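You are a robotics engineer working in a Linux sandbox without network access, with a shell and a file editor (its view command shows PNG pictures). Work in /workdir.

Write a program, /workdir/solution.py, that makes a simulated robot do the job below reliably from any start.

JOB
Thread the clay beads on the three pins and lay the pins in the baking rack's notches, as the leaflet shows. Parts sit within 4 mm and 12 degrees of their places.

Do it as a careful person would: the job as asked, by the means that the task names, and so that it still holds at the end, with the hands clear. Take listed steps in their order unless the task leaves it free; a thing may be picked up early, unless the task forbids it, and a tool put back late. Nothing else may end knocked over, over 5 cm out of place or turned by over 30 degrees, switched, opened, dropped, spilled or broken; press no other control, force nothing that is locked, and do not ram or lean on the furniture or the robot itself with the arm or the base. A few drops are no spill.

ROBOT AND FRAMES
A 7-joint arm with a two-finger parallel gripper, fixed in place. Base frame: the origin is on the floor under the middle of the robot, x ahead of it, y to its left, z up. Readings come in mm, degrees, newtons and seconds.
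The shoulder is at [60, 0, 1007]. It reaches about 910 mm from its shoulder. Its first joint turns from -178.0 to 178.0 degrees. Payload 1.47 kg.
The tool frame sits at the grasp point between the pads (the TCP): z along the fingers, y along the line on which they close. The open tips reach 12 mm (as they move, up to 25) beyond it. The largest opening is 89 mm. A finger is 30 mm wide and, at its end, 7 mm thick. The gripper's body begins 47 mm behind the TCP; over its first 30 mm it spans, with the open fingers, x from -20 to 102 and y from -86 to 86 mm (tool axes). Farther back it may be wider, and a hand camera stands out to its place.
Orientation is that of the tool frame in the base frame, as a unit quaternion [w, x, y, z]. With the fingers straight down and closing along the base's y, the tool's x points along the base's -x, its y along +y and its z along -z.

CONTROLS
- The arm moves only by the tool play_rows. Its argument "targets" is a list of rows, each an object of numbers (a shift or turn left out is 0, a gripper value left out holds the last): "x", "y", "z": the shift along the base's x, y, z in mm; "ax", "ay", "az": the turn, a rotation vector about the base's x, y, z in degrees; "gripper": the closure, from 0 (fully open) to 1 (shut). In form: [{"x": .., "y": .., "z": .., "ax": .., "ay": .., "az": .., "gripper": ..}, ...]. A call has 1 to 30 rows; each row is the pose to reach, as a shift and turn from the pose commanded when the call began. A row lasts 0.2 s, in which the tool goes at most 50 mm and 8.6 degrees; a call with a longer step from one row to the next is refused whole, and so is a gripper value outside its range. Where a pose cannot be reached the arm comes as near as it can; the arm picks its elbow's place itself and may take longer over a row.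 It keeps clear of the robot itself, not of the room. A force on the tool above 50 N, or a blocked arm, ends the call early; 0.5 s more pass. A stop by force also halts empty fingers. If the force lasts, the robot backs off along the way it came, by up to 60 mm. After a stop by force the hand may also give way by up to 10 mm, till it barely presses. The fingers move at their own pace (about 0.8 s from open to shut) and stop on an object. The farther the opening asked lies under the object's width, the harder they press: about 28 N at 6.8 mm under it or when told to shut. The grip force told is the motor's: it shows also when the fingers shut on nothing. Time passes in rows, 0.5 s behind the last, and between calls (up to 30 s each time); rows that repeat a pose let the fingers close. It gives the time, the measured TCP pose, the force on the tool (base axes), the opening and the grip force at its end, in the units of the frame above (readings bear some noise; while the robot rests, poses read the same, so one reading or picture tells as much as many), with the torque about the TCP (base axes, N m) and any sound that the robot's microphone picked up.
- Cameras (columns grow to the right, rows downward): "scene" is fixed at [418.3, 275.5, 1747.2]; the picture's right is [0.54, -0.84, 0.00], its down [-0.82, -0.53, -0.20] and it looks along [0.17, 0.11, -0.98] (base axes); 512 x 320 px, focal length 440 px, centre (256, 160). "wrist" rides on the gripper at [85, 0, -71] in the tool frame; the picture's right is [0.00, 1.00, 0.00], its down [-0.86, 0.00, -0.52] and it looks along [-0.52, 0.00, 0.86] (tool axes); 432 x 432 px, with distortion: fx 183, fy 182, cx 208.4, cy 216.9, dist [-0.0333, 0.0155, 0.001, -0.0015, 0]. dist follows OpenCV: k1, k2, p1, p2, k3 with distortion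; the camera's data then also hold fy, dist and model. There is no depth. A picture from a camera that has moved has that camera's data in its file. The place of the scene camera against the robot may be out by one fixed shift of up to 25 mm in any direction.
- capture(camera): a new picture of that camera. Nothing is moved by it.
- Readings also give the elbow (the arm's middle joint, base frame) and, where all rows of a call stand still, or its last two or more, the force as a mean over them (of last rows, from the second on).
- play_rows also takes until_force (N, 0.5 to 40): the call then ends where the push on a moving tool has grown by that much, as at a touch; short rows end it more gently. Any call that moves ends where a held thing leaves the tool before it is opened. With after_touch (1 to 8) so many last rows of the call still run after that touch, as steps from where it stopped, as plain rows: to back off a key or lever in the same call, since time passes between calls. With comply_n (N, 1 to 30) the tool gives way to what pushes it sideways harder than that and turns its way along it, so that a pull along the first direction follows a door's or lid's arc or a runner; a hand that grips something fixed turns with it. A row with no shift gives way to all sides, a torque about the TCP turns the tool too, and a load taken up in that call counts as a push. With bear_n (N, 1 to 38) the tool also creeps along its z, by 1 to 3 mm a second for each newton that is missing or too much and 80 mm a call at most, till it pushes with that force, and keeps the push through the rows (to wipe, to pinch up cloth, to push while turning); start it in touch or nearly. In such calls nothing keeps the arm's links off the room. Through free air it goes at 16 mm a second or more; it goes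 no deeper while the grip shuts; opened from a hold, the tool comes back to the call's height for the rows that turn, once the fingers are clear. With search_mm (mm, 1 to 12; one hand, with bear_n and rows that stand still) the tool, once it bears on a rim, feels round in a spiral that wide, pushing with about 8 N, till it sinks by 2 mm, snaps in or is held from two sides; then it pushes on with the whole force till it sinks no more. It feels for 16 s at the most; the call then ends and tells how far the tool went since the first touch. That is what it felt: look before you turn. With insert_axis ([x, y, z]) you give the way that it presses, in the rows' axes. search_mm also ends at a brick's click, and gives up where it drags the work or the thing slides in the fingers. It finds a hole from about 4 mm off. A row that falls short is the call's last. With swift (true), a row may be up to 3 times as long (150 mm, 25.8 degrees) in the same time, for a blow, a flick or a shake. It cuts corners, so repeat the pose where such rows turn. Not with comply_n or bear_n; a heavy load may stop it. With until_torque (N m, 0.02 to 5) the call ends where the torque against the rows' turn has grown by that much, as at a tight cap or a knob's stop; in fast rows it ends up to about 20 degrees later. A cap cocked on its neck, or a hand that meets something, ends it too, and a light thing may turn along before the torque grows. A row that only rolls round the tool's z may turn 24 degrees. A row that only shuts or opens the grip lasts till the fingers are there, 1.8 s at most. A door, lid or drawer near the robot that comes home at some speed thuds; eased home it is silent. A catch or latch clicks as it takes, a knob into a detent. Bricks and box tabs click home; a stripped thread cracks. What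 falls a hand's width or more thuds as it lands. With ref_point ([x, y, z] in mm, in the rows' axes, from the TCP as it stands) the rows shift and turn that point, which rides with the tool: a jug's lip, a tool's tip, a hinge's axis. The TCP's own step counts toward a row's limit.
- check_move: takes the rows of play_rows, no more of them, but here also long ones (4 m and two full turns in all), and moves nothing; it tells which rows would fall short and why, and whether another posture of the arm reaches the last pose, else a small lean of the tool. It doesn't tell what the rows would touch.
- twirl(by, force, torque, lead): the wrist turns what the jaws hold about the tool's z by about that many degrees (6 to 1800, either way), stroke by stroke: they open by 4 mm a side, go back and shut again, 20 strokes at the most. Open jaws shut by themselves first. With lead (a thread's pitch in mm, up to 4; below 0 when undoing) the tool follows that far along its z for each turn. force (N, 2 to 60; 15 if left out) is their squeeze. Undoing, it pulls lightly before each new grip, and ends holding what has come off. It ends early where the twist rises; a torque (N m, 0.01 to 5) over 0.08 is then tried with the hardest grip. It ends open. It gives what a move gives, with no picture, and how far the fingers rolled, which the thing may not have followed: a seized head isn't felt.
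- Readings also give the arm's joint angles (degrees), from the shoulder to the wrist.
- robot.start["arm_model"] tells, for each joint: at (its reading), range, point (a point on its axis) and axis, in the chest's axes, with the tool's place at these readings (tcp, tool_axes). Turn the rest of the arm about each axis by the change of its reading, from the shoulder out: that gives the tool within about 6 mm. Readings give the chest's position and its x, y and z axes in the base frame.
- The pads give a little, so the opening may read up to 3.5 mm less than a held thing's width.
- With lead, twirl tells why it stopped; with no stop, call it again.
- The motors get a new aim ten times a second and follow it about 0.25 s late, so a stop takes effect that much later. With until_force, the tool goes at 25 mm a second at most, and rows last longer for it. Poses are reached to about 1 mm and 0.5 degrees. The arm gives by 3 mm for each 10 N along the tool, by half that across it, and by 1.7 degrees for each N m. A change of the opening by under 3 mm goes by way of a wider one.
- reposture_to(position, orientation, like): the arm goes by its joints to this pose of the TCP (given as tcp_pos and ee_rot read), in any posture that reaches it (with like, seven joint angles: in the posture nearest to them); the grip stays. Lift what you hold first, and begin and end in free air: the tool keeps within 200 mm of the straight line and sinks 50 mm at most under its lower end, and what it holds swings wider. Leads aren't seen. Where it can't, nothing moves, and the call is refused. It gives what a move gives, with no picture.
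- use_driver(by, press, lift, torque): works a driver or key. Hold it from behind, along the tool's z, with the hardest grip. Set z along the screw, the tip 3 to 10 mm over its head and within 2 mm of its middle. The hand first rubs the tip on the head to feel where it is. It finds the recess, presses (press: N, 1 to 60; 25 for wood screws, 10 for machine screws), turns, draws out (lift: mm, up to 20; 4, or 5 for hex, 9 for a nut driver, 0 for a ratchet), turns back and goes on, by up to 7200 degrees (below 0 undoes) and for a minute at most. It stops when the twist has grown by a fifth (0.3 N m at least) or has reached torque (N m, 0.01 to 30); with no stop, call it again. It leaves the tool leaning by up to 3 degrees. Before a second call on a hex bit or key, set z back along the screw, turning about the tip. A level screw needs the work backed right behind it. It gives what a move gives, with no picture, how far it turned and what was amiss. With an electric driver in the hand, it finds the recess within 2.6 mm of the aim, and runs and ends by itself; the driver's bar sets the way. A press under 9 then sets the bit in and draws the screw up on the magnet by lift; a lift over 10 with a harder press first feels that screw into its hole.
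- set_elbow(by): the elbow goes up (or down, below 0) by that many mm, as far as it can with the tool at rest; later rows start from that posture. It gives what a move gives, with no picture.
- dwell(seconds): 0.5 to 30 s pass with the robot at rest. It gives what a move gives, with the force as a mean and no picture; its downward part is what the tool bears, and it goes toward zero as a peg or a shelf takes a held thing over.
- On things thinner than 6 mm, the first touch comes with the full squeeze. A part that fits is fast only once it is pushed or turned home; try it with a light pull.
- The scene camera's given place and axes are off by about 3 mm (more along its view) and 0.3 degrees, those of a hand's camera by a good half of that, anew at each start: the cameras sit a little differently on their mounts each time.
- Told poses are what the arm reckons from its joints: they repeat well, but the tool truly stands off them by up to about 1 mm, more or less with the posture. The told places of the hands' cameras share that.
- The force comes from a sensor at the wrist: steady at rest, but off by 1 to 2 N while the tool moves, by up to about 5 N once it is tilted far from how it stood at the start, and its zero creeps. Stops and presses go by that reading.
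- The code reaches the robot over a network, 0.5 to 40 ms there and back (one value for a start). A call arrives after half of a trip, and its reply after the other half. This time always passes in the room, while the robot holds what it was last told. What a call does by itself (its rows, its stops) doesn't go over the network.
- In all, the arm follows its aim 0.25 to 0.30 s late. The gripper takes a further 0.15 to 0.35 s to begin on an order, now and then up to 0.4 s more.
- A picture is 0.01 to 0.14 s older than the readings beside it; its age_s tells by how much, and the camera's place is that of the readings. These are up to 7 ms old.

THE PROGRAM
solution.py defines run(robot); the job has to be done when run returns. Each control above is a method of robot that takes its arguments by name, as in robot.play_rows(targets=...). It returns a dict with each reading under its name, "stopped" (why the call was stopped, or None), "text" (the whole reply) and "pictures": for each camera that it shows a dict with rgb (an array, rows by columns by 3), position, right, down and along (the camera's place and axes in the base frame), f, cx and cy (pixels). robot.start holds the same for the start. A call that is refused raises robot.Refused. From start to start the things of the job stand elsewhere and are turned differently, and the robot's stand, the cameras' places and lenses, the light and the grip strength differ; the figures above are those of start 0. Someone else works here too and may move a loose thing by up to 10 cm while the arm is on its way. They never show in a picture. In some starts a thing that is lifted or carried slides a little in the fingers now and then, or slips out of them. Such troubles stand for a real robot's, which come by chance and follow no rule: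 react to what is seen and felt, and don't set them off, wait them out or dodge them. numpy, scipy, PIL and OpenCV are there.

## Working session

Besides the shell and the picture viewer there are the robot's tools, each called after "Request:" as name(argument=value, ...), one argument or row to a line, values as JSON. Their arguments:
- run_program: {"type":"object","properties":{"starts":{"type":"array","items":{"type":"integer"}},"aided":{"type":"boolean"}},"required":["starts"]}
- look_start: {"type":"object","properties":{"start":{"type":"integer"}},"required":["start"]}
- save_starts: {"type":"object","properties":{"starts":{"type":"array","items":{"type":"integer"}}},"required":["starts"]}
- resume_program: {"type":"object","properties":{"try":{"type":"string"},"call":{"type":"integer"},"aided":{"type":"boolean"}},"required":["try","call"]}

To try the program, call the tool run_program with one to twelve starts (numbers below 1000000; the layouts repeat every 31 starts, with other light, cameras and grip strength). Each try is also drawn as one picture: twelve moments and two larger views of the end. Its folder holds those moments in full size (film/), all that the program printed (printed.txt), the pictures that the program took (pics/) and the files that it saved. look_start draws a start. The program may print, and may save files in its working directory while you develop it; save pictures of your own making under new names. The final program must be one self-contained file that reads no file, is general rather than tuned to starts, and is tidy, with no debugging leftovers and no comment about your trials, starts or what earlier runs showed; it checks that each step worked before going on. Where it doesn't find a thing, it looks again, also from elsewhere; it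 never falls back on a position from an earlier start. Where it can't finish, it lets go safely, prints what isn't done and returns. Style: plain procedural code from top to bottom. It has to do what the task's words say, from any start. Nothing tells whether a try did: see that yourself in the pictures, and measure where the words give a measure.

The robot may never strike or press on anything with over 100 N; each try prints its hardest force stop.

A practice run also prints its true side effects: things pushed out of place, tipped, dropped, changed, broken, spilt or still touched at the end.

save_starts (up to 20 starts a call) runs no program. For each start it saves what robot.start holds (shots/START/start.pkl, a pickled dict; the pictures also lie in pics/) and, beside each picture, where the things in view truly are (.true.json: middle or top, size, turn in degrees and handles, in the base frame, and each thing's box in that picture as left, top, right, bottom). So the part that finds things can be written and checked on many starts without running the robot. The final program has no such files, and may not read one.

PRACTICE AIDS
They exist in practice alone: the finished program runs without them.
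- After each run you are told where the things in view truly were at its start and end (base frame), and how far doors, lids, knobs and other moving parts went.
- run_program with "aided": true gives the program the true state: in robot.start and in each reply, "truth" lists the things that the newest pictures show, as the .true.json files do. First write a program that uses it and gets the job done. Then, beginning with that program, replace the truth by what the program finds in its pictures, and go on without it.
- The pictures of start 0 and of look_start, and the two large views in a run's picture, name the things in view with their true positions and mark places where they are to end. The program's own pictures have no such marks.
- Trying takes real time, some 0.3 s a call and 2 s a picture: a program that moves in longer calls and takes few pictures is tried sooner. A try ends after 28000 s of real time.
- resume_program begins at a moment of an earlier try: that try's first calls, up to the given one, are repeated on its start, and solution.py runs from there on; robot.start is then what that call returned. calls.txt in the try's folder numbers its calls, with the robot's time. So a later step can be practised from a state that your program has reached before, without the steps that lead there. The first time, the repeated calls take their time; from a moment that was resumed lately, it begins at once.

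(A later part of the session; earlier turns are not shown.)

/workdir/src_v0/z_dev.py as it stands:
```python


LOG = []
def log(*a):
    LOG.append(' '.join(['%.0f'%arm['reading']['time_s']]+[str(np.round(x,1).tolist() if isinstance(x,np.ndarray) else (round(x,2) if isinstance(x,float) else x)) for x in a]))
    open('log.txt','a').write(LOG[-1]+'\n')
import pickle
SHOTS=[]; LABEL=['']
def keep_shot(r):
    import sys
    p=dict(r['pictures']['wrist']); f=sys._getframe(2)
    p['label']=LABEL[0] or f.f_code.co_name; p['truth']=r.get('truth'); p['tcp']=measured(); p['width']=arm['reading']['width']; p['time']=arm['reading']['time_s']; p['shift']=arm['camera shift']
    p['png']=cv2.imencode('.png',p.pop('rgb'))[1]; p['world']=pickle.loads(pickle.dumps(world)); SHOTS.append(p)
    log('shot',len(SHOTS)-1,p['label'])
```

```bash
cd /workdir && cat src/i_pins.py
```

```text
# ---------------------------------------------------------------- handling pins

def sight_rack(robot, notch):
    """Look at a pair of notches from the side of the handles and that of the tips, and note the rack's place."""
    for _ in range(5):
        rack, views = world["rack"], []
        across = wrap(2.0 * (rack[2] + 90.0 - outward(rack))) / 2.0
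        for view in views_from(robot, from_place(rack, [(-65.0, notch, 0.0), (55.0, notch, 0.0)]), 185.0, across):
            if has_moved(view, "rack"):
                break
            views.append(view)
        if len(views) == 2:
            world["rack"] = fit_rack(views, rack)[0]
            log("rack", world["rack"], true_error("rack"))  # DEV
            return views
        find(robot, "rack")
    raise GiveUp("the rack cannot be made out")


def along_held_pin(hold, lean, distance):
    """The point in the tool frame that far from hold toward the handle, on a pin that is upright at this lean."""
    return hold + distance * np.array([-np.sin(np.radians(lean)), 0.0, np.cos(np.radians(lean))])


def note_held_pin(hold, lean):
    arm["load"] = balls(along_held_pin(hold, lean, 20.0), along_held_pin(hold, lean, 116.0), 9.0, 10)


def wall_shift(last_lean):
    """How much farther out fingers have to stay that lean over the rack's wall."""
    return 0.15 * max(last_lean, 0.0)


def lay_poses(notch, hold, lean):
    """Poses in which to let go of a held pin. Some need it to pivot, as it can where it is held by its wire."""
    poses, rolls, pivots = [], (0, 15, -15, 30, -30), (10, 20, 30) if hold is PIN_HOLD else ()
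    for pivot, roll in [*itertools.product((0,), rolls), *itertools.product(pivots, rolls[:3])]:
        last_lean = lean - 90.0 + pivot
        seat = from_place(world["rack"], [PIN_GRIP_X + wall_shift(last_lean), notch, LYING_AXIS])
        azimuth = outward(seat) + wrap(world["rack"][2] - outward(seat))
        poses.append(tool_pose(seat, hold, azimuth, last_lean, roll))
    return poses


def lay_way(notch, hold, lean, pose, spare=LAY_SPARES[0]):
    """The way down to such a pose: the wire first meets the handle's notch, and the fingers go round the other wall.

    The fingers keep that much spare room from the wall, and close in only at the end.
    """
    far_notch = from_place(world["rack"], [-RACK_WALL_X - 1.5, notch, LYING_AXIS])
    meeting = tool_pose(far_notch, along_held_pin(hold, lean, PIN_GRIP_X + RACK_WALL_X + 1.5), *pose[3:])
    down = [raised(meeting, 45.0), meeting, raised(pose, min(14.0, meeting[2] - pose[2])), pose]
    out = (spare - wall_shift(pose[4])) * heading(world["rack"][2])
    return [shifted(stop, out) for stop in down] + [pose]


def can_lay(notch, hold, lean, hole):
    shape, boxes = hand_balls(PIN_OPENING), obstacles([hole, "rack"])
    return any(room_on(lay_way(notch, hold, lean, pose), shape, boxes) > 2.0
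               and posture_for(pose, joint_angles()) is not None for pose in lay_poses(notch, hold, lean))


def wire_grips(tip, leans):
    """Poses in which to hold a standing pin by the end of its wire, the handiest first."""
    options = sorted(itertools.product(leans, range(-90, 91, 15)), key=lambda o: abs(o[1]) - 4.0 * o[0])
    return [tool_pose(tip - PIN_COVER * UP, PIN_HOLD, outward(tip) + aside, lean) for lean, aside in options]


def wire_way(pose):
    """The way to such a pose from the side, and on up."""
    return [shifted(pose, 25.0 * UP - 50.0 * heading(pose[3])), pose, raised(pose, 75.0)]


def standing_tip(robot, hole):
    """The tip of a threaded pin that stands in its hole or on the block, or None if its last bead is not there."""
    sighted = sight_pin(robot, hole, 45.0)
    if sighted is None:
        raise GiveUp("the hand finds no way to the threaded pin")
    tip, _, views = sighted
    colours = world["standing"][hole]
    seat = from_place(world["block"], [0.0, hole, STANDING_COLLAR + BEAD_LENGTH * (len(colours) - 0.5)])
    beads = beads_among(views, colours[-1], seat + grid((-18, -18, -6), (18, 18, 24), 1.5).reshape(-1, 3), 0.58)
    log("top bead", [bead - tip for bead in beads])  # DEV
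    if not beads:
        return None
    return np.r_[beads[0][:2], tip[2] + HOLE_DEPTH] if beads[0][2] > seat[2] + 14.0 else tip


def take_pin(robot, hole, notch, tip):
    """Draw a pin out of the block by the end of its wire. Gives the hand's hold and lean, or None."""
    leans = [lean for lean in PIN_LEANS if can_lay(notch, PIN_HOLD, lean, hole)]
    set_opening(robot, PIN_OPENING)
    pose = reach(robot, wire_grips(tip, leans), wire_way, 6.0, but=[hole])
    if pose is None:
        raise GiveUp("the hand finds no way to take the pin to its notches")
    if not (move(robot, [pose], step=5.0, touch=4.0) and grip(robot, 2.0, 6.0)):
        log("MISSED pin")  # DEV
        set_opening(robot, PIN_OPENING)
        move(robot, wire_way(pose)[:1], step=10.0)
        return None
    move(robot, wire_way(pose)[2:], step=12.0)
    note_held_pin(PIN_HOLD, pose[4])
    return PIN_HOLD, pose[4]


def tip_pin(robot, lean, slope):
    """In free air, turn the held pin till it rises so steeply toward its tip."""
    azimuth = outward(arm["pose"])
    poses = [np.r_[SHOULDER[:2] + distance * heading(azimuth)[:2], TABLE + height, azimuth, lean - 90.0 + slope, 0.0]
             for height in (245.0, 290.0) for distance in (520.0, 460.0, 580.0)]
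    if reach(robot, poses, lambda pose: [pose], WIDE_BERTH) is None:
        raise GiveUp("there is no room to turn the pin")


def lay_pin(robot, notch, hold, lean):
    """Lay the held pin in its notches and let go of it."""
    for spare in LAY_SPARES:
        pose = reach(robot, lay_poses(notch, hold, lean), lambda pose: lay_way(notch, hold, lean, pose, spare), 5.0,
                     but=["rack"], opening=PIN_OPENING)
        if pose is None:
            raise GiveUp("the hand finds no way to the rack's notches")
        if not has_moved(look(robot), "rack"):
            log("over", true_error("baking pin", from_place(world["rack"], [-13 + spare, notch, 79])))  # DEV
            above, *down, seat = [raised(stop, 1.0) for stop in lay_way(notch, hold, lean, pose, spare)]
            move(robot, [raised(above, -20.0)], step=12.0)
            if not move(robot, down, step=3.0, touch=4.0):
                move(robot, down[-1:], step=2.0, touch=5.0)
            log("LAY", arm["pose"][2] - pose[2], pose[4] + 90 - lean, pose[5])  # DEV
            seated = arm["pose"][2] < seat[2] + (5.0 if hold is PIN_HOLD else 9.0) and not has_moved(look(robot), "rack")
            if seated:
                move(robot, [seat], step=1.0, touch=4.0)
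                set_opening(robot, PIN_OPENING)
                world["laid"].append(notch)
            move(robot, [raised(down[-1], 20.0), above], step=12.0)
            if seated:
                return
        sight_rack(robot, notch)
    raise GiveUp("the pin does not go down into its notches")


def sight_fallen_pin(robot, spot, colour):
    """Look for a fallen pin round a spot, then at it from both its sides. Gives its handle and its way, or None."""
    sides = outward(spot) + np.array([180.0, 90.0, -90.0])
    for distance, least in ((280.0, 1.5), (185.0, 2.8)):
        views = list(views_from(robot, [spot + 55.0 * heading(side) for side in sides], distance))
        found = fallen_pin(views, colour, spot, least) if len(views) > 1 else None
        if found is None:
            return None
        handle, way = found
        spot, sides = handle + 40.0 * way, azimuth_of(way) + np.array([90.0, -90.0])
    note_beads(views[-1])
    return handle, way


def take_fallen_pin(robot, hole, notch, handle, way):
    """Lift a fallen pin by its handle, and let its beads slide back to its collar. Gives hold and lean, or None."""
    def way_to(pose):
        return from_above(pose) + [raised(pose, 50.0) + [0.0, 0.0, 0.0, 0.0, max(10.0 - slope, 0.0), 0.0]]

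    slope, length = np.degrees(np.arcsin(way[2])), PIN_GRIP_X - np.mean(HANDLE_XS)
    azimuth = outward(handle) + wrap(azimuth_of(way) - outward(handle))
    leans = [lean for lean in (90.0, 80.0, 100.0, 70.0, 110.0, 60.0)
             if can_lay(notch, along_held_pin(HANDLE_HOLD, lean, -length), lean, hole)]
    poses = [tool_pose(handle - back * way, HANDLE_HOLD, azimuth, lean - 90.0 + slope)
             for lean in leans for back in (0.0, 10.0)]
    set_opening(robot, PIN_OPENING)
    pose = reach(robot, poses, way_to, 4.0, but=[hole, "block"])
    if pose is None:
        raise GiveUp("the hand finds no way to the fallen pin")
    if not move(robot, [pose], step=3.0, touch=4.0):
        move(robot, [raised(arm["pose"], 1.0)])
    log("HANDLE", leans, pose[4] + 90 - slope, arm["pose"] - pose)  # DEV
    hold, lean = (handle + length * way - arm["pose"][:3]) @ tool_axes(pose), pose[4] + 90.0 - slope
    if not grip(robot, 9.0, 14.0):
        log("MISSED handle")  # DEV
        set_opening(robot, PIN_OPENING)
        move(robot, way_to(pose)[:1], step=10.0)
        return None
    move(robot, way_to(pose)[2:], step=10.0)
    note_held_pin(hold, lean)
    tip_pin(robot, lean, 60.0)
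    return hold, lean


def move_pin(robot, hole, notch):
    """Take a threaded pin to the rack, from the block or from where it has fallen. Tells whether it has fallen."""
    colours, spot = world["standing"][hole], from_place(world["block"], [0.0, hole, 0.0])
    for _ in range(6):
        sight_rack(robot, notch)
        tip = standing_tip(robot, hole)
        fallen = sight_fallen_pin(robot, spot, colours[0]) if tip is None else None
        try:
            held = None
            if tip is not None:
                held = take_pin(robot, hole, notch, tip)
            elif fallen:
                held = take_fallen_pin(robot, hole, notch, *fallen)
            if held:
                del world["standing"][hole]
                tip_pin(robot, held[1], 15.0)
                lay_pin(robot, notch, *held)
                return tip is None
        except Slipped:
            print("The pin slipped out of the fingers.")
            log("SLIPPED pin", arm["reading"]["text"][:300])  # DEV
            world["standing"][hole], spot = colours, np.r_[arm["pose"][:2], TABLE]
        set_opening(robot, BEAD_OPENING)
    raise GiveUp("the pin is not to be seen, or the fingers get no hold of it")


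def unlay_pin(robot, notch):
    """Lift a laid pin out of its notches by the end of its wire. Gives the lean at which it is upright."""
    set_opening(robot, PIN_OPENING)
    for lean in PIN_LEANS:
        poses = [pose for pose in lay_poses(notch, PIN_HOLD, lean) if pose[4] == lean - 90.0]
        pose = reach(robot, poses, lambda pose: lay_way(notch, PIN_HOLD, lean, pose), 3.0, but=["rack"])
        if pose is not None:
            above, *down = lay_way(notch, PIN_HOLD, lean, pose)[:-1]
            taken = move(robot, down, step=5.0, touch=4.0) and grip(robot, 2.0, 6.0)
            if not taken:
                set_opening(robot, PIN_OPENING)
            move(robot, [above], step=12.0)
            if taken:
                world["laid"].remove(notch)
                note_held_pin(PIN_HOLD, lean)
                return lean
    raise GiveUp("the fingers get no hold of the laid pin")


def stand_pin(robot, hole, notch, colours):
    """Bring a laid pin with these beads back to the block, feel for its hole, and let go of it there."""
    world["standing"][hole] = colours
    sight_pin(robot, hole, 45.0)
    sight_rack(robot, notch)
    lean = unlay_pin(robot, notch)
    tip_pin(robot, lean, 15.0)
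    tip_pin(robot, lean, 90.0)
    poses = wire_grips(from_place(world["block"], [0.0, hole, STANDING_TIP]), [lean])
    pose = reach(robot, poses, lambda pose: wire_way(pose)[::-1], 6.0, but=[hole], opening=PIN_OPENING)
    offsets = [np.zeros(3)] + [radius * heading(turn + 20.0 * radius) for radius in (1.5, 3.0) for turn in range(0, 360, 60)]
    for offset in offsets if pose is not None else ():
        spot = shifted(pose, offset)
        move(robot, [raised(spot, HOLE_DEPTH + 8.0)], step=10.0)
        log("peck", offset, true_peck(robot, hole))  # DEV
        if move(robot, [raised(spot, 9.0)], step=0.6, touch=2.5):
            set_opening(robot, PIN_OPENING)
            move(robot, [raised(wire_way(spot)[0], 9.0)], step=10.0)
            set_opening(robot, BEAD_OPENING)
            if standing_tip(robot, hole) is None:
                break
            return
        log("stop", arm["pose"][2] - spot[2], arm["reading"]["contact_force"])  # DEV
        move(robot, [raised(arm["pose"], 4.0)])
    raise GiveUp("the pin does not go back into the block")


def measure_pin(robot, notch, colours):
    """How far a laid pin and its beads lie off their places along the rack, or None if they do not show there."""
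    views = sight_rack(robot, notch)
    fits = [laid_beads(view, notch, colours) for view in views]
    shift, clearness = laid_handle(views[0], notch)
    log("laid", notch, shift, float(clearness), *[np.r_[xs, 10 * c] for xs, c in fits], true_laid(notch))  # DEV
    clear = sorted((xs for xs, score in fits if score > 0.54), key=np.ptp)
    if not clear:
        return None
    xs = np.mean([xs for xs in clear if np.abs(xs - clear[0]).max() < 3.5], axis=0)
    return (shift if clearness > 0.45 else xs[0] + 22.0), xs - BEAD_XS[:len(xs)]


def slide(robot, notch, x, width, change):
    """Grip a laid pin or its beads from above, at x, and shift that along the rack. Tells whether it was in reach."""
    point, along = from_place(world["rack"], [x, notch, LYING_AXIS]), change * heading(world["rack"][2])
    asides = sorted((wrap(world["rack"][2] + flip - outward(point)) for flip in (0.0, 180.0)), key=abs)
    poses = [tool_pose(point, np.array([0.0, 0.0, 19.0]), outward(point) + aside, lean, roll)
             for lean in (0, 10, -10) for roll in (0, 10, -10, 20, -20) for aside in asides]
    pose = reach(robot, poses, lambda pose: [raised(pose, 40.0), pose, shifted(pose, along)], 5.0, but=["rack"])
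    log("SLIDE", x, width, change)  # DEV
    if pose is not None and not has_moved(look(robot), "rack"):
        if move(robot, [pose], step=5.0, touch=4.0):
            set_opening(robot, width - 3.5)
            move(robot, [shifted(pose, along)], step=1.0, touch=6.0)
            set_opening(robot, RACK_OPENING)
        move(robot, [np.r_[arm["pose"][:2], raised(pose, 40.0)[2:]]], step=12.0)
    return pose is not None


def settle_pin(robot, notch, colours):
    """Shift a laid pin and its beads to where the leaflet shows them, and note whether all are seen to be there."""
    world["settled"].discard(notch)
    set_opening(robot, RACK_OPENING)
    for tries_left in range(5, -1, -1):
        found = measure_pin(robot, notch, colours)
        if found is None:
            found = measure_pin(robot, notch, colours)
        if found is None:
            raise GiveUp("a laid pin does not show in its notches")
        shift, misses = found
        errors = misses - shift / 2.0
        # The two beads at the tip are gripped as one unless they lie apart.
        outer = [1, 2] if errors[2] < errors[1] else [1 + np.argmax(np.abs(errors[1:]))]
        first, error = errors[0], errors[outer].mean()
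        if tries_left == 0:
            break
        if not -0.5 < shift < 2.6:
            change = PIN_SHIFT - shift
            grips = ((np.mean(HANDLE_XS) - 1.0 + shift, 12.0), (57.5 - min(change, 0.0), 2.0 * WIRE_RADIUS))
            shifted_any = any(slide(robot, notch, x, width, change) for x, width in grips)
        elif abs(error) > 1.3:
            middle = min((BEAD_XS + misses)[outer].mean(), 20.5 + min(error, 0.0))
            shifted_any = slide(robot, notch, middle, 20.5, -error)
        elif first > 2.0 or misses[0] < -2.3:
            shifted_any = slide(robot, notch, max(first, 0.0) - 20.5, 20.5, -first)
        else:
            break
        if not shifted_any:
            break
    if max(abs(shift), np.abs(misses).max()) < TOLERANCE:
        world["settled"].add(notch)


# ---------------------------------------------------------------- the job

def nearest_pin():
    """The hole of the standing pin that is nearest to the arm, so that no other is in the way."""
    return min(world["standing"], key=lambda y: np.linalg.norm(from_place(world["block"], [0, y, 0]) - SHOULDER))


def make_pin(robot, notch, colours):
    """Thread a pin and lay it in its notches. One that has lost beads in a fall goes back to the block for them."""
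    hole = nearest_pin()
    for _ in range(4):
        for colour in colours[len(world["standing"][hole]):]:
            add_bead(robot, hole, colour)
        kept = colours
        if move_pin(robot, hole, notch):
            set_opening(robot, RACK_OPENING)
            kept = next((colours[:count] for count in (3, 2, 1) if measure_pin(robot, notch, colours[:count])), colours)
        if kept == colours:
            return
        print("The pin has lost a bead in its fall.")
        stand_pin(robot, hole, notch, list(kept))
    raise GiveUp("the pin keeps losing its beads")


def withdraw(robot):
    """Put down whatever the fingers still hold, and take the hand clear of everything."""
    try:
        if arm["load"]:
            put_down(robot, PIN_HOLD, -8.0)
        elif arm["held"]:
            put_down(robot, bead_hold(arm["pose"][4]), arm["pose"][4])
        if "leaflet" in world and reach(robot, [rest_pose()], lambda pose: [pose], WIDE_BERTH) is None:
            move(robot, [raised(arm["pose"], 100.0)])
    except (GiveUp, robot.Refused) as trouble:
        print("The hand could not be taken clear:", trouble)


def run(robot):
    read_start(robot)
    world.clear()
    world.update(beads=[], standing={hole: [] for hole in HOLE_YS}, laid=[], settled=set())
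    try:
        survey(robot)
        for notch, colours in LEAFLET:
            make_pin(robot, notch, colours)
            settle_pin(robot, notch, colours)
        for notch, colours in LEAFLET[:-1]:
            settle_pin(robot, notch, colours)
    except (GiveUp, robot.Refused) as trouble:
        print("Stopped:", trouble)
    withdraw(robot)
    for notch, colours in LEAFLET:
        state = "Done" if notch in world["settled"] else "Not done"
        print(f"{state}: the pin with {', '.join(colours)} in its notches")
```

```bash
cd /workdir && cat src/a_head.py src/b_clear.py
```

```text
"""Thread nine clay beads on three pins and lay the pins in the baking rack, as the leaflet shows.

Lengths are in mm, angles in degrees. A tool pose is [x, y, z, azimuth, lean, roll]: the fingers
lean from straight down toward the azimuth, the hand camera rides on the side that the azimuth
points to, and the roll turns all that about the azimuth's line. A thing on the table has a
place [x, y, yaw].
"""
import itertools

import cv2
import numpy as np
from scipy.spatial.transform import Rotation

UP = np.array([0.0, 0.0, 1.0])
TABLE = 740.0
SHOULDER = np.array([60.0, 0.0, 1007.0])
FULL_OPENING = 88.7
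FINGER_TIP = 25.0
FINGER_HALF_WIDTH = 15.0
CAMERA_ON_TOOL = np.array([85.0, 0.0, -71.4])
CAMERA_AXES = np.array([[0.0, 1.0, 0.0], [-0.856, 0.0, -0.517], [-0.517, 0.0, 0.856]])
WIDE_BERTH = 22.0
USUAL_SWING = 190.0
WIDE_SWING = 360.0

# A finger as the hand camera sees it: its outline, and clean edges as (start, end, way out).
FINGER_OUTLINE = [(15, 0, 0), (15, 6.5, 0), (13, 11, -15), (13, 11, -37), (17, 14, -43), (17, 14, -49),
                  (13, 27, -57), (13, 70, -68), (-15, 0, -70), (-15, 0, 0)]
FINGER_EDGES = [((15, 2, -2), (15, 5, -2), (0, 0, 1.0)), ((10, 0.85, -2), (-12, 0.85, -2), (0, -0.8, 0)),
                ((-15, 0.85, -4), (-15, 0.85, -30), (0, -0.8, 0)), ((13, 9.5, -18), (13, 9.5, -35), (0, 0.6, 0))]

# The leaflet's steps in their order: the y of a pair of notches, and the beads from the handle on.
# The rack's x runs from the handles to the tips, its y from the FRONT label back.
LEAFLET = [(50.0, ("orange", "purple", "white")),
           (0.0, ("blue", "yellow", "green")),
           (-50.0, ("red", "white", "red"))]
BEAD_COLOURS = sorted({colour for _, colours in LEAFLET for colour in colours})
PIN_TIP_X = 55.0
HANDLE_XS = (-81.0, -46.0)
BEAD_XS = np.array([-19.5, 2.5, 24.5])
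TOLERANCE = 4.0

# The parts. Heights are over the table.
WIRE_RADIUS = 1.75
STANDING_TIP = 146.0
STANDING_COLLAR = 59.0
LYING_AXIS = 34.0
HOLE_YS = (-50.0, 0.0, 50.0)
HOLE_DEPTH = 18.0
BEAD_LENGTH = 20.0
BEAD_RINGS = (5.5, 8.0, 13.0, 15.5)
MAT_HALF = np.array([155.0, 250.0])
BLOCK_HALF = np.array([30.0, 75.0])
BLOCK_TOP = 28.0
RACK_HALF = np.array([50.0, 85.0])
LABEL_HALF = np.array([30.0, 5.5])
LABEL_Y = -76.0
RACK_FLOOR = 6.0
RACK_WALL_X = 37.0
LEAFLET_HALF_WIDTH = 210.0
LEAFLET_LEAN = 30.0

# The grips. A pin is held by the end of its wire, at a point of the fingers' edge; a fallen one by its handle.
BEAD_OPENING = 38.0
PIN_OPENING = 20.0
RACK_OPENING = 30.0
PIN_HOLD = np.array([-FINGER_HALF_WIDTH, 0.0, 17.0])
PIN_LEANS = (75.0, 70.0, 65.0)
PIN_COVER = 13.0
PIN_SHIFT = 1.0
PIN_GRIP_X = PIN_TIP_X - PIN_COVER
HANDLE_HOLD = np.array([0.0, 0.0, 18.5])
LAY_SPARES = (2.0, 2.0, 3.5, 5.0, 3.5, 0.5)

# Colours as (hue, spread of the hue, saturation). White goes by its brightness.
TINTS = {"red": (3, 13, 0.5), "orange": (25, 10, 0.6), "yellow": (45, 11, 0.55), "green": (118, 30, 0.33),
         "blue": (219, 20, 0.5), "purple": (266, 22, 0.38), "wood": (31, 14, 0.4)}

# What the program knows: the arm's state and the things on the table.
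arm = {}
world = {}


class GiveUp(Exception):
    """The job cannot be finished."""


class Slipped(GiveUp):
    """The fingers have lost what they held."""


# ---------------------------------------------------------------- geometry

def wrap(angle):
    return (angle + 180.0) % 360.0 - 180.0


def heading(azimuth):
    return np.array([np.cos(np.radians(azimuth)), np.sin(np.radians(azimuth)), 0.0])


def azimuth_of(vector):
    return float(np.degrees(np.arctan2(vector[1], vector[0])))


def outward(point):
    """The azimuth from the shoulder to a point."""
    return azimuth_of(np.asarray(point)[:2] - SHOULDER[:2])


def axes_of(place):
    return np.column_stack([heading(place[2]), heading(place[2] + 90.0), UP])


def from_place(place, points):
    return np.asarray(points, float) @ axes_of(place).T + [place[0], place[1], TABLE]


def to_place(place, points):
    return (np.asarray(points, float) - [place[0], place[1], TABLE]) @ axes_of(place)


def tool_axes(pose):
    turn = Rotation.from_euler("ZXY", [pose[3], pose[5], -pose[4]], degrees=True)
    return turn.as_matrix() * [1.0, -1.0, -1.0]


def tool_pose(point, on_tool, azimuth, lean, roll=0.0):
    """The pose that brings a point of the tool to a point of the room."""
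    pose = np.array([0.0, 0.0, 0.0, azimuth, lean, roll])
    pose[:3] = point - tool_axes(pose) @ on_tool
    return pose


def shifted(pose, shift):
    return pose + np.r_[shift, 0.0, 0.0, 0.0]


def raised(pose, height):
    return shifted(pose, UP * height)


def steps_between(start, goal, step, turn):
    """Poses from start (left out) to goal, at most step and turn apart."""
    change = goal - start
    count = int(max(1, np.ceil(np.linalg.norm(change[:3]) / step),
                    np.ceil((np.linalg.norm(change[3:5]) + abs(change[5])) / turn)))
    return [start + change * (k + 1) / count for k in range(count)]


def steps_along(path, step, turn):
    return [pose for a, b in zip(path, path[1:]) for pose in steps_between(a, b, step, turn)]


# ---------------------------------------------------------------- room to move

def balls(start, end, radius, count):
    return [(*point, radius) for point in np.linspace(start, end, count)]


def hand_balls(opening, load=()):
    """The fingers, the hand, its camera, the wrist and a load as balls in the tool frame."""
    half = opening / 2.0
    hand = []
    for side, x in itertools.product((-1, 1), (-11.5, -4.0, 4.0, 11.5)):
        hand += balls((x, side * (half + 3.5), 21.5), (x, side * (half + 5.0), 0.0), 4.0, 4)
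    for side, x in itertools.product((-1, 1), (-8.0, 8.0)):
        hand += balls((x, side * (half + 8), -8), (x, side * (half + 12), -35), 10.0, 3)
        hand += balls((x, side * (half + 22), -45), (x, side * (52 + half / 2), -75), 11.0, 3)
    hand += balls((0, -38, -66), (0, 38, -66), 22.0, 5)
    hand += balls((0, -28, -95), (0, 28, -95), 30.0, 3)
    hand += balls((0, -18, -130), (0, 18, -130), 38.0, 2)
    hand += balls((-38, 0, -108), (-38, 0, -135), 23.0, 2)
    hand += balls((45, 0, -122), (75, 0, -98), 12.0, 3) + [(93.0, 0.0, -82.0, 24.0)]
    hand += balls((0, 0, -165), (0, 0, -250), 42.0, 3)
    hand += [(*(76.0 * heading(a) - 247.0 * UP), 46.0) for a in range(0, 360, 45)]
    return np.array([*hand, *load])


def box(place, low, high, tilt=0.0):
    """A box, given by two corners in a place's frame, tilted about that frame's y."""
    axes = axes_of(place) @ Rotation.from_euler("y", tilt, degrees=True).as_matrix()
    low, high = np.array(low, float), np.array(high, float)
    return from_place(place, [0, 0, 0]) + axes @ (low + high) / 2.0, axes, (high - low) / 2.0


def room_boxes():
    """Boxes for the walls, the leaflet and the other kit on the table."""
    mat = world["mat"]
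    return [box(mat, (-2000, -900, -800), (2000, -348, 2000)),
            box(mat, (370, -900, -800), (900, 2000, 2000)),
            box(world["leaflet"], (-3, -LEAFLET_HALF_WIDTH - 4, -20), (200, 900, 315), tilt=LEAFLET_LEAN),
            box(mat, (-150, 325, 0), (150, 800, 42))]


def rack_boxes(rack):
    boxes = [box(rack, (*-RACK_HALF, 0), (*RACK_HALF, RACK_FLOOR)), box(rack, (-40, -75, 0), (40, 75, 46))]
    return boxes + [box(rack, (-82, y - 6, 28), (57, y + 6, 40)) for y in world["laid"]]


def block_boxes(block, but=()):
    boxes = [] if "block" in but else [box(block, (*-BLOCK_HALF, 0), (*BLOCK_HALF, BLOCK_TOP))]
    for y, beads in world["standing"].items():
        if y not in but:
            top = STANDING_COLLAR + BEAD_LENGTH * len(beads)
            boxes += [box(block, (-2, y - 2, 0), (2, y + 2, STANDING_TIP)), box(block, (-8, y - 8, 0), (8, y + 8, top))]
    return boxes


def obstacles(but=()):
    """Boxes round all that the hand must not touch, but for the things named."""
    if "block" not in world or "rack" not in world:
        return room_boxes() + [box(world["mat"], (-400, -350, 0), (200, 350, STANDING_TIP))]
    boxes = room_boxes() + block_boxes(world["block"], but) + ([] if "rack" in but else rack_boxes(world["rack"]))
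    for bead in world["beads"]:
        if not any(bead is other for other in but):
            boxes.append(box([*bead["centre"][:2], 0.0], (-9, -9, 0), (9, 9, BEAD_LENGTH)))
    return boxes


def gaps(positions, axes, shape, boxes):
    """For each place of the tool, the least gap between a shape of balls and the boxes or the table."""
    points = np.einsum("kij,bj->kbi", axes, shape[:, :3]) + positions[:, None]
    radii = shape[:, 3]
    gap = (points[..., 2] - TABLE - radii)[:, radii > 10.5].min(1)
    for middle, box_axes, half in boxes:
        outside = np.abs((points - middle) @ box_axes) - half
        distance = np.linalg.norm(np.maximum(outside, 0.0), axis=-1) + np.minimum(outside.max(-1), 0)
        gap = np.minimum(gap, (distance - radii).min(1))
    return gap


def clearance(poses, shape, boxes):
    axes = np.array([tool_axes(pose) for pose in poses])
    return gaps(np.array(poses)[:, :3], axes, shape, boxes).min()


def spare_reach(pose):
    """How much farther the arm could stretch at this pose."""
    along = tool_axes(pose)[:, 2]
    back = pose[:3] - 247.0 * along - SHOULDER
    depth = back @ along
    return 649.0 - np.hypot(depth, np.linalg.norm(back - depth * along) - 76.0)


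def roomy(options, room, wanted):
    """The options with the room wanted, in their order, then the tighter ones, the best first."""
    tight = []
    for option in options:
        gap = room(option)
        if gap >= wanted:
            yield option
        elif gap > 0.0:
            tight.append((gap, option))
    for _, option in sorted(tight, key=lambda entry: -entry[0]):
        yield option
```

```bash
cd /workdir && cat src/c_move.py src/z_dev.py
```

```text
# ---------------------------------------------------------------- the arm's joints

def forward(postures):
    """The tool's positions and axes for rows of joint angles."""
    model = arm["model"]
    count = len(postures)
    positions = np.tile(model["tcp"], (count, 1))
    turns = Rotation.from_matrix(np.tile(model["tool_axes"].T, (count, 1, 1)))
    for k in reversed(range(7)):
        change = np.outer(postures[:, k] - model["at"][k], model["axis"][k])
        turn = Rotation.from_rotvec(change, degrees=True)
        positions = turn.apply(positions - model["point"][k]) + model["point"][k]
        turns = turn * turns
    return positions + arm["reading"]["chest position"], turns


def steady(joints):
    """The arm cannot hold still where both its shoulder and its wrist are straight."""
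    return np.hypot(joints[1], joints[5]) > 14.0


def solve_posture(pose, joints):
    """Joint angles near these that reach a pose with the elbow up, and how awkward they are."""
    low, high = arm["model"]["range"].T + [[8.0], [-8.0]]
    wanted = Rotation.from_matrix(tool_axes(pose)).inv()
    for _ in range(40):
        postures = joints + np.vstack([np.zeros(7), 0.01 * np.eye(7)])
        positions, turns = forward(postures)
        errors = np.hstack([positions - pose[:3], 5.0 * (turns * wanted).as_rotvec(degrees=True),
                            postures * [0.002, 0.0, 0.02, 0.0, 0.002, 0.0, 0.002],
                            0.3 * (postures - np.clip(postures, low, high))])
        slope = (errors[1:] - errors[0]).T / 0.01
        step = np.linalg.solve(slope.T @ slope + 1e-4 * np.eye(7), -slope.T @ errors[0])
        if np.abs(step).max() < 0.1:
            break
        joints = joints + step * min(1.0, 20.0 / np.abs(step).max())
    reached = np.linalg.norm(errors[0, :6]) < 1.0 and np.abs(errors[0, 13:]).max() < 0.9
    return joints, np.linalg.norm(errors[0, 6:]) if reached and steady(joints) and abs(joints[2]) < 60.0 else np.inf


def posture_for(pose, near):
    """The handiest posture for a pose, for an arm that comes from the posture near, or None."""
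    out = outward(pose)
    roll = wrap(out - pose[3])
    seeds = [near] + [np.array([out, 20.0, 0.0, 110.0, twist, bend, np.clip(last, -160.0, 160.0)])
                      for twist, bend, last in ((0.0, 40.0, roll), (0.0, -30.0, roll),
                                                (-70.0 * np.sign(roll), 40.0, roll * 2.0),
                                                (0.0, 40.0, roll - 360.0 * np.sign(roll)))]
    solved = [solve_posture(pose, seed) for seed in seeds]
    costs = [awkward + 0.001 * np.abs(joints - near).max() for joints, awkward in solved]
    return solved[np.argmin(costs)][0] if np.isfinite(min(costs)) else None


def swept(start, goal):
    """The tool's positions and axes while the joints go evenly from one posture to another."""
    positions, turns = forward(np.linspace(start, goal, 3 + int(np.abs(goal - start).sum() / 6.0)))
    return positions, turns.as_matrix()


def stray(positions):
    """How far a way leaves the straight line between its ends."""
    line = np.linspace(positions[0], positions[-1], 30)
    return np.linalg.norm(positions[:, None] - line, axis=-1).min(1).max()


# ---------------------------------------------------------------- moving

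def measured():
    """The tool's position and axes as last read."""
    w, x, y, z = arm["reading"]["ee_rot"]
    return np.array(arm["reading"]["tcp_pos"]), Rotation.from_quat([x, y, z, w]).as_matrix()


def pose_of(position, axes, near_azimuth):
    azimuth, roll, lean = Rotation.from_matrix(axes * [1.0, -1.0, -1.0]).as_euler("ZXY", degrees=True)
    return np.r_[position, near_azimuth + wrap(azimuth - near_azimuth), -lean, roll]


def measured_pose(near_azimuth):
    return pose_of(*measured(), near_azimuth)


def joint_angles():
    return np.array(arm["reading"]["joint angles"])


def arrived(robot, pose):
    """After a call that was to end at a pose: let the arm settle, and tell whether it is there."""
    stopped = arm["reading"]["stopped"]
    if not stopped and np.linalg.norm(measured()[0] - pose[:3]) > 1.5:
        log("settle", measured_pose(pose[3]) - pose)  # DEV
        arm["reading"] = robot.dwell(seconds=1.0)
    miss = measured_pose(pose[3]) - pose
    there = not stopped and np.linalg.norm(miss[:3]) < 5.0 and np.abs(miss[3:]).max() < 3.0
    arm["pose"] = pose + (0.25 if there else 1.0) * miss
    log("at" if there else "SHORT", pose, miss, np.round(arm["reading"]["joint angles"]), arm["reading"]["contact_force"], arm["reading"]["width"], str(stopped or "")[:60])  # DEV
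    if arm["reading"]["width"] < 0.5 * arm["held"]:
        arm.update(held=0.0, load=[])
        raise Slipped("the fingers have lost what they held")
    return there


def rows_for(poses):
    """Rows that take the tool from the commanded pose through these poses."""
    start = arm["pose"]
    rows = []
    for pose in poses:
        turn = Rotation.from_matrix(tool_axes(pose) @ tool_axes(start).T).as_rotvec(degrees=True)
        rows.append(dict(zip(("x", "y", "z", "ax", "ay", "az"),
                             map(float, np.r_[pose[:3] - start[:3], turn]))))
    return rows


def move(robot, path, step=25.0, touch=None):
    """Go in straight lines through the poses of a path. Tells whether the tool got to the end."""
    poses = steps_along([arm["pose"], *path], step, 6.0)
    guard = {} if touch is None else {"until_force": touch}
    for first in range(0, len(poses), 30):
        part = poses[first:first + 30]
        arm["reading"] = robot.play_rows(targets=rows_for(part), **guard)
        if not arrived(robot, part[-1]):
            return False
    return True


def set_opening(robot, opening):
    """Move the fingers, and tell the opening at which they came to rest."""
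    arm.update(held=0.0, load=[])
    closure = float(np.clip(1.0 - opening / FULL_OPENING, 0.0, 1.0))
    arm["reading"] = robot.play_rows(targets=[{"gripper": closure}])
    log("grip", opening, arm["reading"]["width"], arm["reading"]["gripper_force"], arm["reading"]["contact_force"])  # DEV
    return arm["reading"]["width"]


def grip(robot, least, most):
    """Shut the fingers, and tell whether they hold a thing of such a width."""
    width = set_opening(robot, 0.0)
    arm["held"] = width if least < width < most else 0.0
    return arm["held"] > 0.0


def unwound(pose):
    """The same pose, with its azimuth within half a turn of outward."""
    return np.r_[pose[:3], outward(pose) + wrap(pose[3] - outward(pose)), pose[4:]]


def over(pose, height):
    """A pose at least that high over the table, drawn in toward the shoulder if the reach asks for it."""
    via = raised(pose, max(0.0, TABLE + height - pose[2]))
    while spare_reach(via) < 30.0 and np.linalg.norm(via[:2] - SHOULDER[:2]) > 350.0:
        via = shifted(via, -10.0 * heading(outward(via)))
    return via


def plans(start, joints, goal, last):
    """Lists of stops (pose, posture) from a start to a goal: the direct way, then ever higher ones."""
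    yield [(start, joints), (goal, last)]
    for height in (120.0, 180.0, 240.0, 300.0, 360.0):
        ups, downs = [], []
        for vias, pose, near in ((ups, start, joints), (downs, goal, last)):
            via = over(pose, height)
            posture, awkward = solve_posture(via, near)
            if np.isfinite(awkward) and via[2] > pose[2] + 10.0:
                vias.append((via, posture))
        for vias in (downs, ups, ups + downs):
            if vias:
                yield [(start, joints), *vias, (goal, last)]


def leg_room(posture, next_posture, shape, boxes, swing):
    """The room to spare between two postures. Close to either, the room that the hand has there is enough."""
    positions, axes = swept(posture, next_posture)
    if stray(positions) > swing or positions[:, 2].min() < positions[[0, -1], 2].min() - 45.0:
        return -np.inf
    gap = np.minimum(gaps(positions, axes, shape, boxes), positions[:, 2] - FINGER_TIP - TABLE)
    needed = np.full(len(gap), WIDE_BERTH)
    for end in (0, -1):
        away = np.linalg.norm(positions - positions[end], axis=1)
        needed = np.minimum(needed, gap[end] - 3.0 + 0.1 * away)
    return (gap - needed).min()


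def routes(start, joints, goal, shape, boxes, swing):
    """The clear ways from a start to a goal, as lists of stops between which the tool swings out so far at most."""
    def room(stops):
        vias = [clearance([pose], shape, boxes) - WIDE_BERTH for pose, _ in stops[1:-1]]
        return 8.0 + min(vias + [leg_room(a[1], b[1], shape, boxes, swing) for a, b in zip(stops, stops[1:])])

    last = posture_for(goal, joints)
    return roomy([] if last is None else plans(unwound(start), joints, unwound(goal), last), room, 8.0)


def reposture(robot, pose, posture):
    """Ask the arm to go by its joints. Tells whether it took the order."""
    x, y, z, w = Rotation.from_matrix(tool_axes(pose)).as_quat()
    log("leg", np.round(posture))  # DEV
    try:
        arm["reading"] = robot.reposture_to(position=pose[:3].tolist(), like=posture.tolist(),
                                            orientation=[float(v) for v in (w, x, y, z)])
    except robot.Refused as refusal:
        log("REFUSED", pose, str(refusal)[:160])  # DEV
        return False
    return True


def go_by_joints(robot, pose, posture, halvings=3):
    """Go evenly to a posture. A way is taken in halves if it is refused, or so bent that the arm might pick another."""
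    start = joint_angles()
    if stray(swept(start, posture)[0]) < 60.0 and reposture(robot, pose, posture):
        there = arrived(robot, pose)
        if arm["reading"]["stopped"]:
            log("BUMPED")  # DEV
            print("The hand met something on its way.")
            move(robot, [raised(arm["pose"], 80.0)], step=10.0)
        return there
    middle = max((start + share * (posture - start) for share in (0.5, 0.4, 0.6, 0.3, 0.7, 0.2, 0.8)), key=steady)
    if halvings == 0 or not steady(middle):
        return False
    positions, turns = forward(middle[None])
    halfway = pose_of(positions[0], turns.as_matrix()[0], pose[3])
    return go_by_joints(robot, halfway, middle, halvings - 1) and go_by_joints(robot, pose, posture, halvings - 1)


def travel(robot, goal, then=(), swing=USUAL_SWING):
    """Take the hand to a pose from which it can go on through the poses in then. Tells whether it is there."""
    shape = hand_balls(arm["reading"]["width"], arm["load"])
    for attempt in range(3):
        ways = routes(arm["pose"], joint_angles(), goal, shape, obstacles(), swing)
        stops = next(itertools.islice(ways, attempt, None), None)
        if stops is None or any(np.isinf(solve_posture(pose, stops[-1][1])[1]) for pose in then):
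            log("no route", goal, stops is None)  # DEV
            return False
        if all(go_by_joints(robot, pose, posture) for pose, posture in stops[1:]):
            arm["pose"][3] = goal[3] + wrap(arm["pose"][3] - goal[3])
            return True
    return False


def room_on(way, shape, boxes):
    """The least room and reach that the hand has on a way through poses."""
    spare = min(spare_reach(pose) for pose in way) - 5.0
    return spare if spare < 0.0 else min(spare, clearance([way[0], *steps_along(way, 15.0, 10.0)], shape, boxes))


def reach(robot, poses, way_to, wanted, but=(), opening=None):
    """Choose among poses, and go to where the way to the chosen one begins. Gives that pose, or None.

    The first pose is taken whose way has the room wanted from all but the things named: for the
    hand as it is, or for an empty one with the opening given. Only if no route leads to any
    of them may the tool swing wide on its way.
    """
    def got_to(pose, swing):
        first, *then = way_to(pose)
        return travel(robot, first, then, swing)

    shape = hand_balls(opening) if opening else hand_balls(arm["reading"]["width"], arm["load"])
    boxes, tried = obstacles(but), []
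    for pose in itertools.islice(roomy(poses, lambda pose: room_on(way_to(pose), shape, boxes), wanted), 16):
        if got_to(pose, USUAL_SWING):
            log("reached", pose, room_on(way_to(pose), shape, boxes))  # DEV
            return pose
        tried.append(pose)
    log("NO REACH", len(tried))  # DEV
    return next((pose for pose in tried if got_to(pose, WIDE_SWING)), None)


def rest_pose():
    """A pose in free air from which the hand camera sees the whole mat and the leaflet's foot."""
    azimuth = outward(world["mat"])
    return np.r_[SHOULDER[:2] + 470.0 * heading(azimuth)[:2], TABLE + 320.0, azimuth, 30.0, 0.0]


def read_start(robot):
    arm.update(reading=robot.start, held=0.0, load=[])
    arm["pose"] = measured_pose(180.0)
    arm["camera shift"] = np.zeros(3)
    arm["model"] = {key: np.array(robot.start["arm_model"][key], float)
                    for key in ("at", "range", "point", "axis", "tcp", "tool_axes")}


def leave_start(robot):
    """Go to the rest pose: first clear of the wall, then unwinding the wrist and raising the elbow."""
    rest = rest_pose()
    move(robot, [np.r_[rest[:3], arm["pose"][3:]]], step=40.0)
    unwinding = arm["pose"][3] + arm["reading"]["joint angles"][6]
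    move(robot, [np.r_[rest[:3], unwinding + wrap(rest[3] - unwinding), 0.0, 0.0]])
    arm["reading"] = robot.set_elbow(by=300.0)
    arrived(robot, arm["pose"])
    if not travel(robot, rest):
        raise GiveUp("the arm finds no way to the mat")


def go_to_look(robot, point, distance, turn=0.0):
    """Bring the camera about that far over a point, with the point clear of the fingers in its picture."""
    sight = np.array([-0.19, 0.0, 0.98])
    options = sorted(itertools.product(range(-120, 121, 20), (0, 10, 20, 30, -10), (0, 30, 60, 100)),
                     key=lambda o: abs(o[0] - turn) / 3.0 + abs(o[1]) * 1.5 + o[2] * 0.7)
    poses = (tool_pose(point, CAMERA_ON_TOOL + sight * (distance + more), outward(point) + aside, 11.0 + slant)
             for aside, slant, more in options)
    return reach(robot, poses, lambda pose: [pose], 20.0) is not None


import pickle, sys, traceback
SHOTS=[]; LABEL=['']; LOGFILE=[None]
def fmt(x):
    if isinstance(x,np.ndarray): return str(np.round(x.astype(float),1).tolist())
    if isinstance(x,(float,np.floating)): return '%.2f'%x
    return str(x)
def log(*a):
    open('log.txt','a').write(' '.join(['%.0f'%arm['reading']['time_s']]+[fmt(x) for x in a]).replace('\n',' | ')+'\n')
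def keep_shot(r):
    p=dict(r['pictures']['wrist']); names=[]; f=sys._getframe(2)
    while f and f.f_code.co_name!='run': names.append(f.f_code.co_name); f=f.f_back
    names=[n for n in names if n not in('views_from','search_views')]
    p['label']=LABEL[0] or '<'.join(names[:2]); p['truth']=r.get('truth'); p['tcp']=measured(); p['width']=arm['reading']['width']; p['time']=arm['reading']['time_s']; p['shift']=arm['camera shift']
    p['png']=cv2.imencode('.png',p.pop('rgb'))[1]; p['world']=pickle.loads(pickle.dumps(world)); SHOTS.append(p)
    log('shot',len(SHOTS)-1,p['label'])
def last_truth(name,near=None,back=1):
    c=[t for s in SHOTS[:-back-1:-1] for t in (s['truth'] or []) if name in t['name']]
    if near is not None: c.sort(key=lambda t:np.linalg.norm(np.array(t['centre'])-near))
    return c[0] if c else None
def true_error(name,at=None,back=1):
    t=last_truth(name,at,back)
    if t is None: return 'err ?'
    if at is not None: return 'err %s tilt %s'%(fmt(at-t['centre']),t['tilt'])
    sym=180 if name=='block' else 360
    return 'err '+fmt(np.r_[world[name][:2]-t['centre'][:2],(world[name][2]-t['yaw']+sym/2)%sym-sym/2])
def true_laid(notch):
    t=last_truth('rack')
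    if t is None: return ''
    P=[(u['name'],to_place([*t['centre'][:2],t['yaw']],u['centre'])) for u in SHOTS[-1]['truth']]
    return 'true %s %s'%(fmt(np.array([p[0]+13 for n,p in P if 'baking pin' in n and abs(p[1]-notch)<12 and abs(p[0])<45])),fmt(np.sort([p[0] for n,p in P if 'clay' in n and abs(p[1]-notch)<12 and abs(p[0])<45])))
def true_peck(robot,hole): return ''
def log_survey():
    L=last_truth('bead leaflet',back=9)
    if L: log('leaflet err',world['leaflet']-np.r_[np.array(L['centre'][:2])-96.5*heading(L['yaw']+90)[:2],L['yaw']+90])
    log('SURVEY block',true_error('block',back=9),'rack',true_error('rack',back=9),'beads',[(b['colour'][:2]+('' if b['upright'] else '?'),round(float(b['sureness']),1)) for b in world['beads']])
def judge(robot):
    look(robot); t=last_truth('rack',back=4)
    if t is None: return log('JUDGE no rack')
    seen={}
    for s in SHOTS[-3:]:
        for u in s['truth']:
            p=to_place([*t['centre'][:2],t['yaw']],u['centre']); seen[(u['name'],round(p[1]/50),round(p[0]/22) if 'clay' in u['name'] else 0)]=p
    worst=0
    for y,cols in LEAFLET:
        for name,goal in [('baking pin',(-13,y,34))]+[(c+' clay bead',(x,y,33)) for c,x in zip(cols,BEAD_XS)]:
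            worst=max(worst,min([np.linalg.norm(p-goal) for k,p in seen.items() if k[0]==name],default=99))
    log('JUDGE','OK' if worst<4 else 'BAD',float(worst))
real_run=run
def run(robot):
    try:
        real_run(robot)
        if robot.start.get('truth'): judge(robot)
    except Exception: log('CRASH',traceback.format_exc()); raise
    finally: pickle.dump(SHOTS,open('shots.pkl','wb'))
```

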